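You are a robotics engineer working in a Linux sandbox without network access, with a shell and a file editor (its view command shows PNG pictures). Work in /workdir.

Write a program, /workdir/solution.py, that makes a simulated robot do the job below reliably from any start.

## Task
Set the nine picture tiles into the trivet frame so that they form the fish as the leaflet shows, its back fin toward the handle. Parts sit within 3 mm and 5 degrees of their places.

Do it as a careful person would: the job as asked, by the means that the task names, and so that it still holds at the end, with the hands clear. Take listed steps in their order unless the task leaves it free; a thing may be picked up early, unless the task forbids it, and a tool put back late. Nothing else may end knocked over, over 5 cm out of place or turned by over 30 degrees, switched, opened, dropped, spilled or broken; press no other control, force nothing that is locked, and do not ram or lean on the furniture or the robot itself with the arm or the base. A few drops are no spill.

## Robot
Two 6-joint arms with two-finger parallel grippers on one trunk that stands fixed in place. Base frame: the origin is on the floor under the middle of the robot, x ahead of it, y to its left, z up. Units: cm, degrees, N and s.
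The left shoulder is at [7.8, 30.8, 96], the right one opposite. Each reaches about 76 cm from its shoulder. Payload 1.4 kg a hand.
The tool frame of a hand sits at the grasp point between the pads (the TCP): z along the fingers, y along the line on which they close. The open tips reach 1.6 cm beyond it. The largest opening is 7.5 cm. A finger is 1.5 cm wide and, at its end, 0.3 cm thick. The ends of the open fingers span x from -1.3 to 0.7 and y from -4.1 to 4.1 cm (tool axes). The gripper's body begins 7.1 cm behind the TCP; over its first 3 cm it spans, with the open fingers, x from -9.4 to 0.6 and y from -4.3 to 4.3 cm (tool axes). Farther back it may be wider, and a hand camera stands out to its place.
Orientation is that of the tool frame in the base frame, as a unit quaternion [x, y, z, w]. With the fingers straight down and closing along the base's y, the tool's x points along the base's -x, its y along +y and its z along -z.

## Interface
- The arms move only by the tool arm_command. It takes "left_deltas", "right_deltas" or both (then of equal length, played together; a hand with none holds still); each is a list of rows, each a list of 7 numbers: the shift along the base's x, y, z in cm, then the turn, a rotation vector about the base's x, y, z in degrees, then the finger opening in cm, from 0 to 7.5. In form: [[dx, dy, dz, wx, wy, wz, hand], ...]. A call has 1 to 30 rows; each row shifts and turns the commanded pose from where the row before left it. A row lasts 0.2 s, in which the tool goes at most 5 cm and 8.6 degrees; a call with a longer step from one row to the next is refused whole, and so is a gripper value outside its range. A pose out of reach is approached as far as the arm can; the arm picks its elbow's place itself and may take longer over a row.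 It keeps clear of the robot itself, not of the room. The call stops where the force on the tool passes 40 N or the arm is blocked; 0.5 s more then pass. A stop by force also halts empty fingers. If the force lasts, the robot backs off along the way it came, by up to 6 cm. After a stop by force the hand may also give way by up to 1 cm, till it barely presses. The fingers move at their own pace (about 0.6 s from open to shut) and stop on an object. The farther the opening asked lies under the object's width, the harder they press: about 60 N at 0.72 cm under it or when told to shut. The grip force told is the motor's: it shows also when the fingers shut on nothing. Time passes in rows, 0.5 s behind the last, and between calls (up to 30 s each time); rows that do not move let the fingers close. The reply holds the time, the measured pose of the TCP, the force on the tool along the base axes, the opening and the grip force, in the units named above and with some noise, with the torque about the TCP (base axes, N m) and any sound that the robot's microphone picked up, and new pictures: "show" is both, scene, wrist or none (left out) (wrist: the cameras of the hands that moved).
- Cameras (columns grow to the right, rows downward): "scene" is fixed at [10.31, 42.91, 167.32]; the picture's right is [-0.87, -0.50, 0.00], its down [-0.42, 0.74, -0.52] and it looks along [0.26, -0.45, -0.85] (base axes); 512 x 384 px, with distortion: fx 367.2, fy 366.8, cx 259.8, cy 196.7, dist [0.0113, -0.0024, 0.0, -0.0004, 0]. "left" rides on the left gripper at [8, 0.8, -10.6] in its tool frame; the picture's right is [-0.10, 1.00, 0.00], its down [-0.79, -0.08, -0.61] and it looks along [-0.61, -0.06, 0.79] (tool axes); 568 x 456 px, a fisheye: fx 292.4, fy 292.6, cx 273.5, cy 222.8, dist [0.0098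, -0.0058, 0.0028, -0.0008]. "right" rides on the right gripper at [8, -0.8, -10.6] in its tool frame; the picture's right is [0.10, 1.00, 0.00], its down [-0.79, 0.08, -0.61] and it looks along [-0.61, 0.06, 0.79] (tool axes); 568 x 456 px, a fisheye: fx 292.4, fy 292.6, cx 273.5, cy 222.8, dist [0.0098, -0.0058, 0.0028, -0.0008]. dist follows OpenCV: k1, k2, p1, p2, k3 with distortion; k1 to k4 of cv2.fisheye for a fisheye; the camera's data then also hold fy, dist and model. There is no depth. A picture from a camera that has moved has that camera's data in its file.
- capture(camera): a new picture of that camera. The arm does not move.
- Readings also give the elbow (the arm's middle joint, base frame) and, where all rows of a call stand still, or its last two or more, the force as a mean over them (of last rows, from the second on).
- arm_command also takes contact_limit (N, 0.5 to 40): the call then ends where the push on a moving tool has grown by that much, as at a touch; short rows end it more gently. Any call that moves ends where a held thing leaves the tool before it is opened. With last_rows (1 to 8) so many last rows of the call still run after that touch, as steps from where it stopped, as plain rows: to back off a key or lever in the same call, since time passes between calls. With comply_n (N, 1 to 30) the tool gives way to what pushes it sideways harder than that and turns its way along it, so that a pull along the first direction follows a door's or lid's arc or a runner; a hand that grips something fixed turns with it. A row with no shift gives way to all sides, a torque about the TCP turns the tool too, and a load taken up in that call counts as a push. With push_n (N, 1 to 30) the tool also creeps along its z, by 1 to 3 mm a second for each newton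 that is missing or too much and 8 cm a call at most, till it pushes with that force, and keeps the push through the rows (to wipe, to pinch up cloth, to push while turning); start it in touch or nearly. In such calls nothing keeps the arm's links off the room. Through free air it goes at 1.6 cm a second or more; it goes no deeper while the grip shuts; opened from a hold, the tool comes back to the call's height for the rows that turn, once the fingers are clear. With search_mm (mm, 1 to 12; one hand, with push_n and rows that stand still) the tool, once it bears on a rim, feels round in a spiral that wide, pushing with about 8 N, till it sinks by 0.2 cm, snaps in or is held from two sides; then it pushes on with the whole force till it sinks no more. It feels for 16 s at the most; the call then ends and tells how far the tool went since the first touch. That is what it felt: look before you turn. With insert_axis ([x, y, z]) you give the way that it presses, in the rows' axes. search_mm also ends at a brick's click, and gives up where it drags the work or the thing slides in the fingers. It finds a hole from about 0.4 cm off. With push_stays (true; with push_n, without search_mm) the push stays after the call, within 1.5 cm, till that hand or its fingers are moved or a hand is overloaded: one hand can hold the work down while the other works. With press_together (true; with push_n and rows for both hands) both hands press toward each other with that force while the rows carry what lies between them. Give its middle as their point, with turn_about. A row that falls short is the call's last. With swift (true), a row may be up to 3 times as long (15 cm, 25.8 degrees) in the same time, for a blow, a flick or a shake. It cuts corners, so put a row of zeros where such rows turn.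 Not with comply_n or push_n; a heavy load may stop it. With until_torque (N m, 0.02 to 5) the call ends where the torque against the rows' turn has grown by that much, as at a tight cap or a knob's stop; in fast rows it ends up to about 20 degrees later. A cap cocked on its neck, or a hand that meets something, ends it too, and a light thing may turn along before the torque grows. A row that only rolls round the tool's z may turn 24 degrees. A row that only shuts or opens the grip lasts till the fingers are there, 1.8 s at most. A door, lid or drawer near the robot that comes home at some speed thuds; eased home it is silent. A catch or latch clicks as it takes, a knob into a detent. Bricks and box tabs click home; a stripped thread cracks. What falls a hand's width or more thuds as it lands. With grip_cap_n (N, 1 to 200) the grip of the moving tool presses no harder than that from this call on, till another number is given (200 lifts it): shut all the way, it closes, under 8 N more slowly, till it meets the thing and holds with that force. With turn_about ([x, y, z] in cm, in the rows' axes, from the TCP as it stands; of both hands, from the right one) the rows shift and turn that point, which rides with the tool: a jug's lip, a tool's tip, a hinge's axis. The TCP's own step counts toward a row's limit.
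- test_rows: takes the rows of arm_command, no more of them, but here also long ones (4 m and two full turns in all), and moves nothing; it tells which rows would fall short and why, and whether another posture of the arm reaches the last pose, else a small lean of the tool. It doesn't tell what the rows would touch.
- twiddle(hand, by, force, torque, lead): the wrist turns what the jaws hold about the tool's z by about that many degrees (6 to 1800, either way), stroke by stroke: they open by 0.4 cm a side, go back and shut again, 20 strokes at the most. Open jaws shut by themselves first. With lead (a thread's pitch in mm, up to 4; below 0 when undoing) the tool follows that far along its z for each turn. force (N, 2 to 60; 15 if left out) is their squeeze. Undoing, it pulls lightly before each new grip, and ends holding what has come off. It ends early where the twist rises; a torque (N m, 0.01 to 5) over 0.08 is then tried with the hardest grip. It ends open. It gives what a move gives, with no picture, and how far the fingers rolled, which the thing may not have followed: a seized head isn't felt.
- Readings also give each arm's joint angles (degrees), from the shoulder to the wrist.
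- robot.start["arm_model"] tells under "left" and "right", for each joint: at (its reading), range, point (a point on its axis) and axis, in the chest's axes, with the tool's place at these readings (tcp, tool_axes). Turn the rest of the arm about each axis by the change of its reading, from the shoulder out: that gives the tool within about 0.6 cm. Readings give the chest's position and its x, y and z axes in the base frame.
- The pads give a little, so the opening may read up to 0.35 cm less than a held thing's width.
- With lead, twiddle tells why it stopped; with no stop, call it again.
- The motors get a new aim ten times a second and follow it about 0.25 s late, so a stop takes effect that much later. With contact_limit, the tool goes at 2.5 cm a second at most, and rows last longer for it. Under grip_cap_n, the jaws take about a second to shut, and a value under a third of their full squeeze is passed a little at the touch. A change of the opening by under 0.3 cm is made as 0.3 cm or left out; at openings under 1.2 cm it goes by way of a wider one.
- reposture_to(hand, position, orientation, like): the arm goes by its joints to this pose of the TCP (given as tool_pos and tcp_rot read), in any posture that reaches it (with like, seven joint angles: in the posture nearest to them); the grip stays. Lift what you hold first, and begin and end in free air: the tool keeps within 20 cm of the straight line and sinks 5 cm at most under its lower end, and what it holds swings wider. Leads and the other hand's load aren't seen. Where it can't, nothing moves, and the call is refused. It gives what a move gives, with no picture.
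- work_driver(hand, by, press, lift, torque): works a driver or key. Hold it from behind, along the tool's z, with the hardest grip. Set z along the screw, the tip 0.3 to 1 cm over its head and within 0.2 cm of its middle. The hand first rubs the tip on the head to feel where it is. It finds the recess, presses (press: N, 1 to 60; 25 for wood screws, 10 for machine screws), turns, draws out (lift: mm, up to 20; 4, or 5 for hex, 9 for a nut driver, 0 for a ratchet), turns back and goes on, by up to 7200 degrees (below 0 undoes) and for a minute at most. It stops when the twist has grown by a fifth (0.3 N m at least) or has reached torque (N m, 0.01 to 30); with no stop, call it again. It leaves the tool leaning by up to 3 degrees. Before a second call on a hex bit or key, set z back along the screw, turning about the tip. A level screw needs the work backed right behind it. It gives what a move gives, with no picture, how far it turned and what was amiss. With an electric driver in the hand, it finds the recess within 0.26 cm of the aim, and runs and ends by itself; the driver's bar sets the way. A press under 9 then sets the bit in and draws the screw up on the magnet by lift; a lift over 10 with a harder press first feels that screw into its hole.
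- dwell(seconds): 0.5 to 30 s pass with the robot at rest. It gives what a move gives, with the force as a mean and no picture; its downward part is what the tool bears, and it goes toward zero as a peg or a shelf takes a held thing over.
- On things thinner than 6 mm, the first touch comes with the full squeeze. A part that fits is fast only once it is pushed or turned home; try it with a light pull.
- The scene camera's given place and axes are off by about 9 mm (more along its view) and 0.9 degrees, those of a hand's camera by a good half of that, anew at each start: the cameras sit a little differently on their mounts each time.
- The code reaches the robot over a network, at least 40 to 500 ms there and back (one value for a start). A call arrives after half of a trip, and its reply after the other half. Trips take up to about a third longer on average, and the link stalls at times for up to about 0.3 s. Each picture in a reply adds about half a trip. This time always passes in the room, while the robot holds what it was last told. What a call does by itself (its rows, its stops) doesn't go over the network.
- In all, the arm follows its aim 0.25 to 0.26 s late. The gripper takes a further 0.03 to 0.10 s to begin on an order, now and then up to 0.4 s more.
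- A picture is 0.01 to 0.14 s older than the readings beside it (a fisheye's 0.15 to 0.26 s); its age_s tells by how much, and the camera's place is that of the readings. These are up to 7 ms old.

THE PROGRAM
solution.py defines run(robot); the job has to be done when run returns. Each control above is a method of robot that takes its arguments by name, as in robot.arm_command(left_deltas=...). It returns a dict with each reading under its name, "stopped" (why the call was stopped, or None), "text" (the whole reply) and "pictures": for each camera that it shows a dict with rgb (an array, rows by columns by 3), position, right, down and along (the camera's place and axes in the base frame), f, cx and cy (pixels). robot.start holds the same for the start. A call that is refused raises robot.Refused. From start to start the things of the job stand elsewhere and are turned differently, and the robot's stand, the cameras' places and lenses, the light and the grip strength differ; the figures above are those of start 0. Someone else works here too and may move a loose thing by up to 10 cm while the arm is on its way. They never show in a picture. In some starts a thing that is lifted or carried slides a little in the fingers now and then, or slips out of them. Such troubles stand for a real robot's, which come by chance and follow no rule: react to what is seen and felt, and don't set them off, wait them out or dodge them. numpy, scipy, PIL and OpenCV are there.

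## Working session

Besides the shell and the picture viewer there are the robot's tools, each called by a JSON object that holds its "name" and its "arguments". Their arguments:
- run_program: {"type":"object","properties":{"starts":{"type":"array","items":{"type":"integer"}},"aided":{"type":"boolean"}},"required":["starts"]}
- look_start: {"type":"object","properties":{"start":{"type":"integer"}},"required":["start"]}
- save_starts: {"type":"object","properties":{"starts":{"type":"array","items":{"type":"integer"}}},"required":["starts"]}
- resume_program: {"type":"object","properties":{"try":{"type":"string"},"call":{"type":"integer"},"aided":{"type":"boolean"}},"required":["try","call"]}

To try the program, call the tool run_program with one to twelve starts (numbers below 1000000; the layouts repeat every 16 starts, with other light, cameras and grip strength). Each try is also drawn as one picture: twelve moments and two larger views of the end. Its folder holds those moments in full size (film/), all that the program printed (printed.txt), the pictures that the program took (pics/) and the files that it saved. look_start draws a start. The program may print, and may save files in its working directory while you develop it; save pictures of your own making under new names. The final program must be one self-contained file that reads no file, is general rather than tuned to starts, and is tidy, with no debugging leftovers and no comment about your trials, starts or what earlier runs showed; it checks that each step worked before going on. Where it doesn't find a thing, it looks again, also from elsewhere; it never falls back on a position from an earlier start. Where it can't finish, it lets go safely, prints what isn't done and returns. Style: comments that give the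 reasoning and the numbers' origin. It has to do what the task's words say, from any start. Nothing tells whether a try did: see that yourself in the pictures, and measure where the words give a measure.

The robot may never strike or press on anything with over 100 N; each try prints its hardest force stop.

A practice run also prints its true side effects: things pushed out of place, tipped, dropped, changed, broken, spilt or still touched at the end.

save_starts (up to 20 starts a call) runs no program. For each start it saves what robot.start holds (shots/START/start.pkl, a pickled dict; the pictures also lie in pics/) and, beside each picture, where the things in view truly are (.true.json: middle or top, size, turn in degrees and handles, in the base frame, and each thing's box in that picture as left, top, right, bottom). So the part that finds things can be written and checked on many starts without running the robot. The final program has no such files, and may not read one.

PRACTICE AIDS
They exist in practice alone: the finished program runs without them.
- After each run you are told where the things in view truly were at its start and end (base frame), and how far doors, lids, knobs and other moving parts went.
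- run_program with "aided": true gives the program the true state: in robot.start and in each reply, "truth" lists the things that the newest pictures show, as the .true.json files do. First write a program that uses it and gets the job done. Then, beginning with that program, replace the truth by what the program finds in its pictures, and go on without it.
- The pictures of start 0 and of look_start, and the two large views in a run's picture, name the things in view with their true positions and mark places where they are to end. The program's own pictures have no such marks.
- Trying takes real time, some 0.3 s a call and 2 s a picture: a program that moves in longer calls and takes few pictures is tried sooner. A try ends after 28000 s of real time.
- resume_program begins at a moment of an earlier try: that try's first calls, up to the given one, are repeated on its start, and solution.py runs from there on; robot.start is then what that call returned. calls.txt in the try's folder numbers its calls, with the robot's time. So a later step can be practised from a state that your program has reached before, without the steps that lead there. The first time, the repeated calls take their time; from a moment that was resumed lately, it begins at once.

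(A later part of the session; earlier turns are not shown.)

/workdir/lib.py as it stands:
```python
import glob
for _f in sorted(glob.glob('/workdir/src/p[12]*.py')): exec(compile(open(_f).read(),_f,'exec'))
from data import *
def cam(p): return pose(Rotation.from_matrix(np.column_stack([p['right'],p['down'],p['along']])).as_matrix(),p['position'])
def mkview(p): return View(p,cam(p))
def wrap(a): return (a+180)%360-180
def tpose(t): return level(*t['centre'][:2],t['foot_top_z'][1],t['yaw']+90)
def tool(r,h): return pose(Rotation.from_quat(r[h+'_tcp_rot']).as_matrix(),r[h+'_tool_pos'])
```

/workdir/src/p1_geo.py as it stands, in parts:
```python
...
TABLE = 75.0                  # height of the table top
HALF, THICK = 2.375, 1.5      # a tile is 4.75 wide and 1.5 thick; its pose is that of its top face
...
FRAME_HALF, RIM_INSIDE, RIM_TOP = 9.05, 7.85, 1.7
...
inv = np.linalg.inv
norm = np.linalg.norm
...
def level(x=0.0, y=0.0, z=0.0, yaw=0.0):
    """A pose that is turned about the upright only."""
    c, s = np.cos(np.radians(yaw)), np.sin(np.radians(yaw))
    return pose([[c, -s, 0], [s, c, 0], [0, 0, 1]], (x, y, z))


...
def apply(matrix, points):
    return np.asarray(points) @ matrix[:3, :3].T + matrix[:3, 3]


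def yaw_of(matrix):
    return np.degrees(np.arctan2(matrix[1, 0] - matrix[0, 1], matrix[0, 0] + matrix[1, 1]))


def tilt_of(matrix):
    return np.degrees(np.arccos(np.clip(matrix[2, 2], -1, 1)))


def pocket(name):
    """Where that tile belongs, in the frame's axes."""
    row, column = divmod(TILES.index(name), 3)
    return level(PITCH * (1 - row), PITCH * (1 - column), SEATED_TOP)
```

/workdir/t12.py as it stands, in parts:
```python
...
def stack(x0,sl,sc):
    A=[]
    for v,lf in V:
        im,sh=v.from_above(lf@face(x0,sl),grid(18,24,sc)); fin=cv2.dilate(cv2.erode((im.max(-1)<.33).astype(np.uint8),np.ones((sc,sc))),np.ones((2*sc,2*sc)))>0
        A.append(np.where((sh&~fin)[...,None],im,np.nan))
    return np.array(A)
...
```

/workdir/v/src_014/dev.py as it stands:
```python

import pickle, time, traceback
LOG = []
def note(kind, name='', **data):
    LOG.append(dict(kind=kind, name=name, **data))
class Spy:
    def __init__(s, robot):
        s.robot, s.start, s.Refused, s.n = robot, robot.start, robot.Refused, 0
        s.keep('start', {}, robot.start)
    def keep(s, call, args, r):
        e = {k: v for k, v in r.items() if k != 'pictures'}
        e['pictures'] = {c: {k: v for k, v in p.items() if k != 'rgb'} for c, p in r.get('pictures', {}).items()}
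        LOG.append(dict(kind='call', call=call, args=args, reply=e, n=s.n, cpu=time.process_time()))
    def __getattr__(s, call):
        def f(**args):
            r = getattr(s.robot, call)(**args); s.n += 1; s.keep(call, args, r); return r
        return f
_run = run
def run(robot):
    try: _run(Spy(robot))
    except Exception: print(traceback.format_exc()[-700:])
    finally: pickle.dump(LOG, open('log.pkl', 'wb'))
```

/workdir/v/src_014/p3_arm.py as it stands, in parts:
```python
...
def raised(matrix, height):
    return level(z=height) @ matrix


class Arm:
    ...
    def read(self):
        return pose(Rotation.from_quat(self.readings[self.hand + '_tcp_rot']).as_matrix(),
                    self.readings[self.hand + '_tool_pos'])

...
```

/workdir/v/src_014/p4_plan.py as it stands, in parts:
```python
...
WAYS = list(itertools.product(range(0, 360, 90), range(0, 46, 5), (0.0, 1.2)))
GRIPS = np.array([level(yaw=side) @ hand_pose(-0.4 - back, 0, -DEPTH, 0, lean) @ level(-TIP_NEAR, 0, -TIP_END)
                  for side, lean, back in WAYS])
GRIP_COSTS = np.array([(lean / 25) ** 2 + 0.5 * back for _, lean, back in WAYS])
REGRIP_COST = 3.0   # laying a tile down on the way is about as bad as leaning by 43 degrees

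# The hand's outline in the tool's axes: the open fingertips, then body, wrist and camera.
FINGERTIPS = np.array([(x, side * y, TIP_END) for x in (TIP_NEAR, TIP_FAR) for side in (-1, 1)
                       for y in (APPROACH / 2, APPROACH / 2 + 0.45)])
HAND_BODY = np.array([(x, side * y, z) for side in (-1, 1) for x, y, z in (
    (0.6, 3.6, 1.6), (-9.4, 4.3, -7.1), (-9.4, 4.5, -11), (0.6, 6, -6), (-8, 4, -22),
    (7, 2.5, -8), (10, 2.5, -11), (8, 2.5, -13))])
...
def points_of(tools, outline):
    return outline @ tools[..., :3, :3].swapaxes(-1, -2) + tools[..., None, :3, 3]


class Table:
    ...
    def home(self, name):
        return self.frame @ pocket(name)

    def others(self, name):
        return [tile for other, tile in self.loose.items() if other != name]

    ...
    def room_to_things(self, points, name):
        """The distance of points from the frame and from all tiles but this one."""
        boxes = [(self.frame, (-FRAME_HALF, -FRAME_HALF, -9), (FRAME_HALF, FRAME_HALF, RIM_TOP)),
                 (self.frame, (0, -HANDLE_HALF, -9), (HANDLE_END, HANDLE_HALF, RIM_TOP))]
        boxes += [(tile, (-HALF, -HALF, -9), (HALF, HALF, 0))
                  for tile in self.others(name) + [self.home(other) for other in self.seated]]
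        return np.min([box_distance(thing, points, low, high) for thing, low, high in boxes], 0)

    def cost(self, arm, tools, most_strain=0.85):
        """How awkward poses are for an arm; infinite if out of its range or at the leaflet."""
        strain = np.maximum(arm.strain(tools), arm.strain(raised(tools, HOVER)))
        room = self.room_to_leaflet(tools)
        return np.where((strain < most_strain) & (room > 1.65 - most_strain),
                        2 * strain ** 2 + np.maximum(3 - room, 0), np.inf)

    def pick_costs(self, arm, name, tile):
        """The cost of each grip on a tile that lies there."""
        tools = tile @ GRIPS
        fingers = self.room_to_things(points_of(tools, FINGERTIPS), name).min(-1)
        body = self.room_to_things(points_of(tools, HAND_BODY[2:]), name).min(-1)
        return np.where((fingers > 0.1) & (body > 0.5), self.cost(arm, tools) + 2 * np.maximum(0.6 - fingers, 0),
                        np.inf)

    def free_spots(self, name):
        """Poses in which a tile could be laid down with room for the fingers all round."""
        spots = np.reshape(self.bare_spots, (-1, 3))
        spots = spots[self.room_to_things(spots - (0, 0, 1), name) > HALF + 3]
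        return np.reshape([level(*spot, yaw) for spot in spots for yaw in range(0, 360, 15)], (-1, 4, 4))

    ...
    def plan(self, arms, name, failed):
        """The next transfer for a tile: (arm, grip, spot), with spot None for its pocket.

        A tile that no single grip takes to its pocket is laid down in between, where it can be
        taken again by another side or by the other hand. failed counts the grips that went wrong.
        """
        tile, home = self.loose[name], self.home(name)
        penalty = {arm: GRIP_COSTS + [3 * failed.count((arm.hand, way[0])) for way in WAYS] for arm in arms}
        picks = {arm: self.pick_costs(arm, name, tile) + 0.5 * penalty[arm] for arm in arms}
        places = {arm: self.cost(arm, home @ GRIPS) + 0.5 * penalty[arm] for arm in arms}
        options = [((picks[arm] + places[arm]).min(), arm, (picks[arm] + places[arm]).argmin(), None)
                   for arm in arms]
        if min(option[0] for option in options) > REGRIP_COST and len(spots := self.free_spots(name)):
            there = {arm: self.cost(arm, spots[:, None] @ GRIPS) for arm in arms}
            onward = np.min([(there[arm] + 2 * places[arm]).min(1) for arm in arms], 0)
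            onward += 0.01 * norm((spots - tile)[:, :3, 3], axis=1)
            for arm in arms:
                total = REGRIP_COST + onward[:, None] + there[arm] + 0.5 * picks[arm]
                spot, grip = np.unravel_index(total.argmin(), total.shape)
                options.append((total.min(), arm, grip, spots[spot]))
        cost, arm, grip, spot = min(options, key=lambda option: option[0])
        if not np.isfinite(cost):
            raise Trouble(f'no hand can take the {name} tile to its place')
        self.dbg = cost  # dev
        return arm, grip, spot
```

View /workdir/v/a.png

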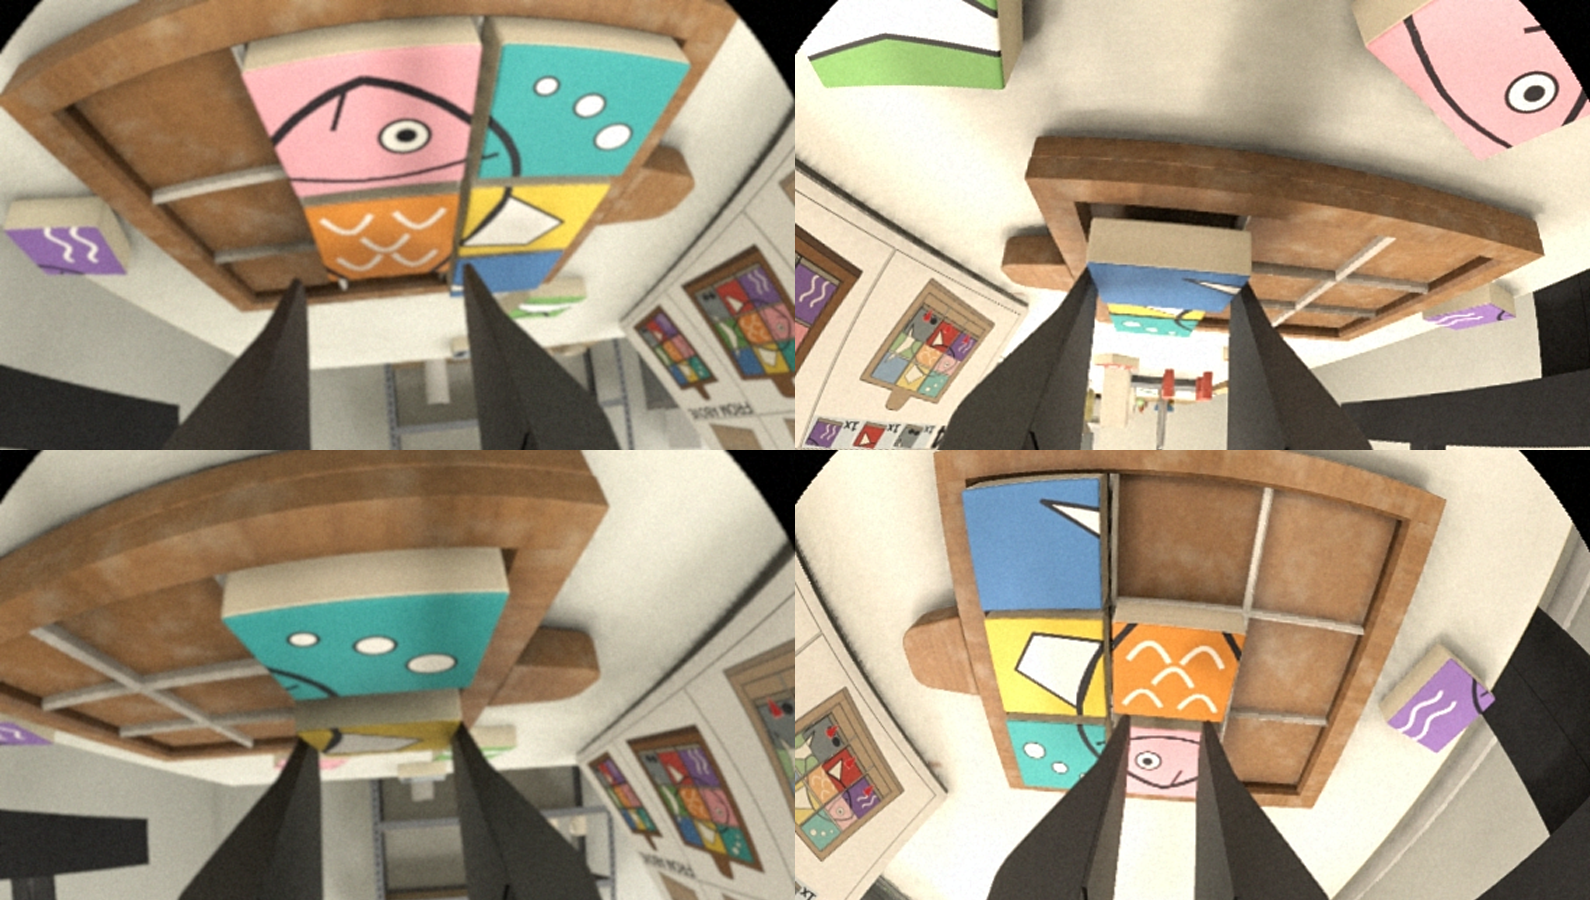

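```bash
cd /workdir && export OMP_NUM_THREADS=1 OPENBLAS_NUM_THREADS=1 && cat t14.py; python t26.py runs/015_start2 | head -9
```

```text
from lib import *
import time
for f in('src/p3_arm.py','src/p4_plan.py'): exec(compile(open(f).read(),f,'exec'))
import kin
r=survey(0)[2]
for h in SIDES: assert abs(shifted_joints(h,tool(r,h),0)-tool(r,h)).max()<1e-6
for s in range(16):
    L=survey(s); T=truth(s,L); c=T['trivet frame']['centre']; F=level(c[0]-1.8,c[1],75)
    lf=level(*T['leaflet']['centre'][:2],75,T['leaflet']['yaw']+90)@level(-9.65) if 'leaflet' in T else F@level(21.9,0.9,0,-5)
    tb=Table(F,lf); arms=[Arm(h,None,dict(L[0])) for h in SIDES]
    tb.loose={n:tpose(T[n+' picture tile']) for n in TILES}
    tb.bare_spots=[(x,y,76.5) for x in np.arange(max(c[0]-18,24),c[0]+8,3) for y in np.arange(c[1]-27,c[1]+30,3)]
    line=''; t0=time.time()
    for n in TILES:
        line+=' '+n[:2]+':'
        for k in range(4):
            try:
                arm,g,spot=tb.plan(arms,n,[]); w=WAYS[g]
                line+=f'{arm.hand[0]}{w[1]}{"b" if w[2] else ""}({tb.dbg:.1f})'
                tb.route(arm,raised(tb.loose[n]@GRIPS[g],HOVER),raised((spot if spot is not None else F@pocket(n)@level(z=-1.2))@GRIPS[g],HOVER))
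            except Trouble as e: line+='!!'+str(e); break
            if spot is None: break
            tb.loose[n]=spot; line+='>'
        del tb.loose[n]; tb.seated.append(n)
    print(s,line,round(time.time()-t0,1))
run 15 71 dist 19.5 ratio 0.46 +- 0.82 xy [-0.    0.06] [0.07 0.08]
left 0 49 dist 23.2 ratio 0.22 +- 0.54 xy [-0.04  0.02] [0.04 0.06]
left 1 22 dist 11.3 ratio 1.00 +- 1.06 xy [0.08 0.15] [0.07 0.06]
tile 0 16 dist 14.4 ratio 0.66 +- 0.82 xy [0.04 0.12] [0.06 0.08]
tile 1 23 dist 20.6 ratio 0.31 +- 1.15 xy [-0.05  0.04] [0.05 0.11]
tile 2 20 dist 21.6 ratio 0.32 +- 0.41 xy [-0.02  0.04] [0.02 0.03]
tile 3 12 dist 20.9 ratio 0.72 +- 0.33 xy [0.06 0.06] [0.11 0.05]
seated 1 7 dist 9.5 ratio 0.60 +- 0.46 xy [0.04 0.13] [0.01 0.02]
seated 2 3 dist 19.3 ratio -0.09 +- 0.32 xy [-0.02 -0.13] [0.06 0.1 ]
```

```bash
cd /workdir && export OMP_NUM_THREADS=1 OPENBLAS_NUM_THREADS=1 && python - <<'EOF'
s = open('src/p4_plan.py').read()
s = s.replace("""GRIP_COSTS = np.array([(lean / 25) ** 2 + 0.5 * back for _, lean, back in WAYS])
REGRIP_COST = 3.0   # laying a tile down on the way is about as bad as leaning by 43 degrees
""", """# A leaning hand's camera sees the tile edge-on and misjudges its distance. That matters little
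# when picking and much over the pocket: rather than lean by 35 degrees there, grip anew.
PICK_COSTS = np.array([(lean / 35) ** 2 + 0.25 * back for _, lean, back in WAYS])
PLACE_COSTS = np.array([(lean / 24) ** 3 + 0.25 * back for _, lean, back in WAYS])
REGRIP_COST = 2.0
""")
a = s.index("        tile, home = self.loose[name]"); b = s.index("        if not np.isfinite(cost):")
s = s[:a] + '''        places = np.array([self.cost(arm, self.home(name) @ GRIPS) + PLACE_COSTS for arm in arms])
        picks = self.pick_costs(arms, name, self.loose[name])
        picks += [[2 * failed.count((arm.hand, way[0])) for way in WAYS] for arm in arms]
        costs, spot = picks + places, None
        if costs.min() > REGRIP_COST:
            spots = self.free_spots(name)
            there = np.stack([self.cost(arm, spots[:, None] @ GRIPS) for arm in arms], 1)
            first = picks + there + REGRIP_COST + 0.01 * norm((spots - self.loose[name])[:, None, None, :3, 3], axis=-1)
            # The room for the second grip takes long to work out, so the likeliest spots come first.
            least = first.min((1, 2)) + (there + PICK_COSTS + places).min((1, 2))
            for k in least.argsort()[:300]:
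                if least[k] >= costs.min():
                    break
                total = first[k] + (self.pick_costs(arms, name, spots[k]) + places).min()
                if total.min() < costs.min():
                    costs, spot = total, spots[k]
        arm, way = np.unravel_index(costs.argmin(), costs.shape)
''' + s[b:].replace("if not np.isfinite(cost):", "if not np.isfinite(costs.min()):").replace("self.dbg = cost ", "self.dbg = costs.min() ").replace("return arm, grip, spot", "return arms[arm], way, spot")
s = s.replace("(arm, grip, spot), with", "(arm, index of the grip, spot), with")
a = s.index("    def pick_costs"); b = s.index("    def free_spots")
s = s[:a] + '''    def pick_costs(self, arms, name, tile):
        """For each arm, the cost of each grip on a tile that lies there."""
        tools = tile @ GRIPS
        fingers = self.room_to_things(points_of(tools, FINGERTIPS), name).min(-1)
        body = self.room_to_things(points_of(tools, HAND_BODY[2:]), name).min(-1)
        crowding = np.where((fingers > 0.1) & (body > 0.5), 2 * np.maximum(0.6 - fingers, 0), np.inf)
        return np.array([self.cost(arm, tools) + crowding + PICK_COSTS for arm in arms])

''' + s[b:]
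s = s.replace('''    def others(self, name):''', '''    def enter(self, name, tile):
        """Enters a loose tile as seen. For one that lies on the table, the table's height is surer."""
        on_table = tilt_of(tile) < 4 and abs(apply(inv(self.frame), tile[:3, 3])[:2]).max() > FRAME_HALF + 1.5
        on_table &= tile[2, 3] < TABLE + THICK + 1
        self.loose[name] = level(*tile[:2, 3], TABLE + THICK, yaw_of(tile)) if on_table else tile

    def others(self, name):''')
open('src/p4_plan.py', 'w').write(s)

s = open('t14.py').read()
s = s.replace("raised((spot if spot is not None else F@pocket(n)@level(z=-1.2))", "raised((spot if spot is not None else F@pocket(n)@level(z=-1.0))").replace("import kin\n", "")
open('t14.py', 'w').write(s)
EOF
python t14.py
```

```text
0  te:r20(1.7) ye:l25(3.2)>r15(0.4) bl:l45b(4.6)>r0(0.1) pi:r0(2.2)>r10(0.2) or:l0(2.2)>r0(0.0) gr:r15(0.4) pu:r0(1.4) re:l15(0.8) gr:r0(0.2) 4.1
1  te:r20(0.9) ye:l20(0.9) bl:l0(2.2)>r0(0.0) pi:r5(2.3)>l0(0.0) or:l10(0.2) gr:r0(0.0) pu:r0(0.0) re:l0(0.4) gr:r0(0.0) 0.7
2  te:r20(1.0) ye:l40(4.0)>r15(0.4) bl:l10(2.4)>r0(0.1) pi:r0(2.2)>r10(0.2) or:l0(2.1)>r0(0.0) gr:r0(0.2) pu:r0(0.0) re:l15(0.8) gr:r0(0.0) 3.8
3  te:r25(2.1) ye:l35(4.4)>r20(0.9) bl:r25(1.7) pi:r15(0.9) or:l20(0.9) gr:r15(2.3) pu:r5(0.1) re:l10(0.2) gr:r0(2.0)>r0(0.0) 3.7
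4  te:r45b(4.7)>l0(0.0) ye:l15(0.6) bl:l0(0.0) pi:l25(1.9) or:l0(0.0) gr:r5(2.1)>l0(0.0) pu:l0(0.0) re:l0(0.0) gr:l0(0.0) 0.6
5  te:r25(3.3)>l15(0.5) ye:l20(1.1) bl:l25(2.5) pi:r0(2.1)>l0(0.0) or:l10(0.2) gr:r20(2.6)>r10(0.2) pu:l0(0.0) re:l0(0.0) gr:r0(0.0) 2.2
6  te:r0(2.7)>l15(0.5) ye:l25(3.0) bl:l25(2.5) pi:r0(2.1)>l0(0.0) or:l10(0.2) gr:r25(2.9)>r10(0.2) pu:r15(0.6) re:l0(0.0) gr:r0(0.0) 4.2
7  te:r20(1.7) ye:l25(3.2)>r15(0.4) bl:l0(2.4)>r0(0.1) pi:r10(0.2) or:l0(2.1)>r0(0.0) gr:r0(0.3) pu:r0(0.0) re:l15(0.9) gr:r0(0.0) 0.8
8  te:r0(5.2)>l30(2.9) ye:l35b(5.3) bl:l0(3.7)>r25(1.6) pi:r0(3.2)>l20(1.0) or:r20(0.9) gr:r30(3.4)>r15(0.4) pu:r15(0.8) re:l15(0.9) gr:r10(0.3) 2.6
9  te:l20(0.9) ye:l20(0.9) bl:l20(1.1) pi:r15(2.4)>l0(0.0) or:l20(1.1) gr:r25(2.5) pu:r0(2.1)>l0(0.0) re:l0(0.0) gr:r5(2.1)>r5(0.1) 4.4
10  te:r10(0.2) ye:l5(2.3)>r0(0.0) bl:l0(2.2)>r0(0.0) pi:r0(0.0) or:l20(0.9) gr:r0(0.0) pu:r0(0.0) re:l10(0.2) gr:r0(0.0) 0.5
11  te:r0(2.1)>l0(0.0) ye:l10(2.2)>l0(0.0) bl:l10(0.3) pi:r25(1.9) or:l0(0.0) gr:r5(1.3) pu:r0(2.0)>l0(0.0) re:l0(0.0) gr:r0(0.0) 2.1
12  te:r15(0.8) ye:l15(2.6)>r10(0.2) bl:l0(2.2)>r0(0.0) pi:r10(0.2) or:l10(0.2) gr:r20(2.4)>r0(0.0) pu:l0(0.0) re:l0(0.0) gr:r0(0.0) 2.2
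13  te:r0(5.1)>l30(2.9) ye:l40(6.3)>r25b(2.7) bl:l0(3.8)>r25(1.6) pi:l25(1.9) or:r25(1.9) gr:r20(1.5) pu:r15(2.6)>l10(0.2) re:l15(0.9) gr:r0(0.0) 2.8
14  te:l0(0.1) ye:l5(0.4) bl:l10(0.3) pi:l0(0.7) or:l0(0.0) gr:r15(0.4) pu:l0(0.0) re:l20(1.3) gr:r0(0.0) 0.1
15  te:r0(3.3)>l20(1.0) ye:l20(3.6)>r20(0.9) bl:r20(0.9) pi:r15(0.9) or:l20(0.9) gr:r25(1.7) pu:r5(0.1) re:l10(0.2) gr:r20(0.9) 0.5
```

```bash
cd /workdir && ls && cat build.sh && wc -l src/*
```

```text
__pycache__
an1.py
an2.py
an3.py
an4.py
an5.py
an6.py
build.sh
data.py
exp1.py
exp_base.py
geo.py
kin.py
lag.py
lib.py
m2.py
m3.py
montage.py
pics
rl.py
runs
shots
show.py
solution.py
src
start0
t0.py
t1.py
t10.py
t11.py
t12.py
t13.py
t14.py
t2.py
t20.py
t21.py
t22.py
t23.py
t24.py
t25.py
t26.py
t3.py
t4.py
t5.py
t6.py
t7.py
t8.py
t9.py
v
#!/bin/bash
# dev build by default; "final" strips the dev lines; extra files are appended before the logger
cd /workdir
P="src/p1_geo.py src/p1b_kin.py src/p2_see.py src/p2b_frame.py src/p2c_tips.py src/p3_arm.py src/p4_plan.py src/p5_job.py"
if [ "$1" = final ]; then cat $P | grep -v '# dev$' > solution.py; else cat $P "$@" src/dev.py > solution.py; fi
python -m py_compile solution.py && wc -l solution.py
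   22 src/dev.py
  124 src/p1_geo.py
   79 src/p1b_kin.py
  278 src/p2_see.py
  101 src/p2b_frame.py
   60 src/p2c_tips.py
  126 src/p3_arm.py
  163 src/p4_plan.py
  431 src/p5_job.py
   13 src/x_offset.py
 1397 total
```

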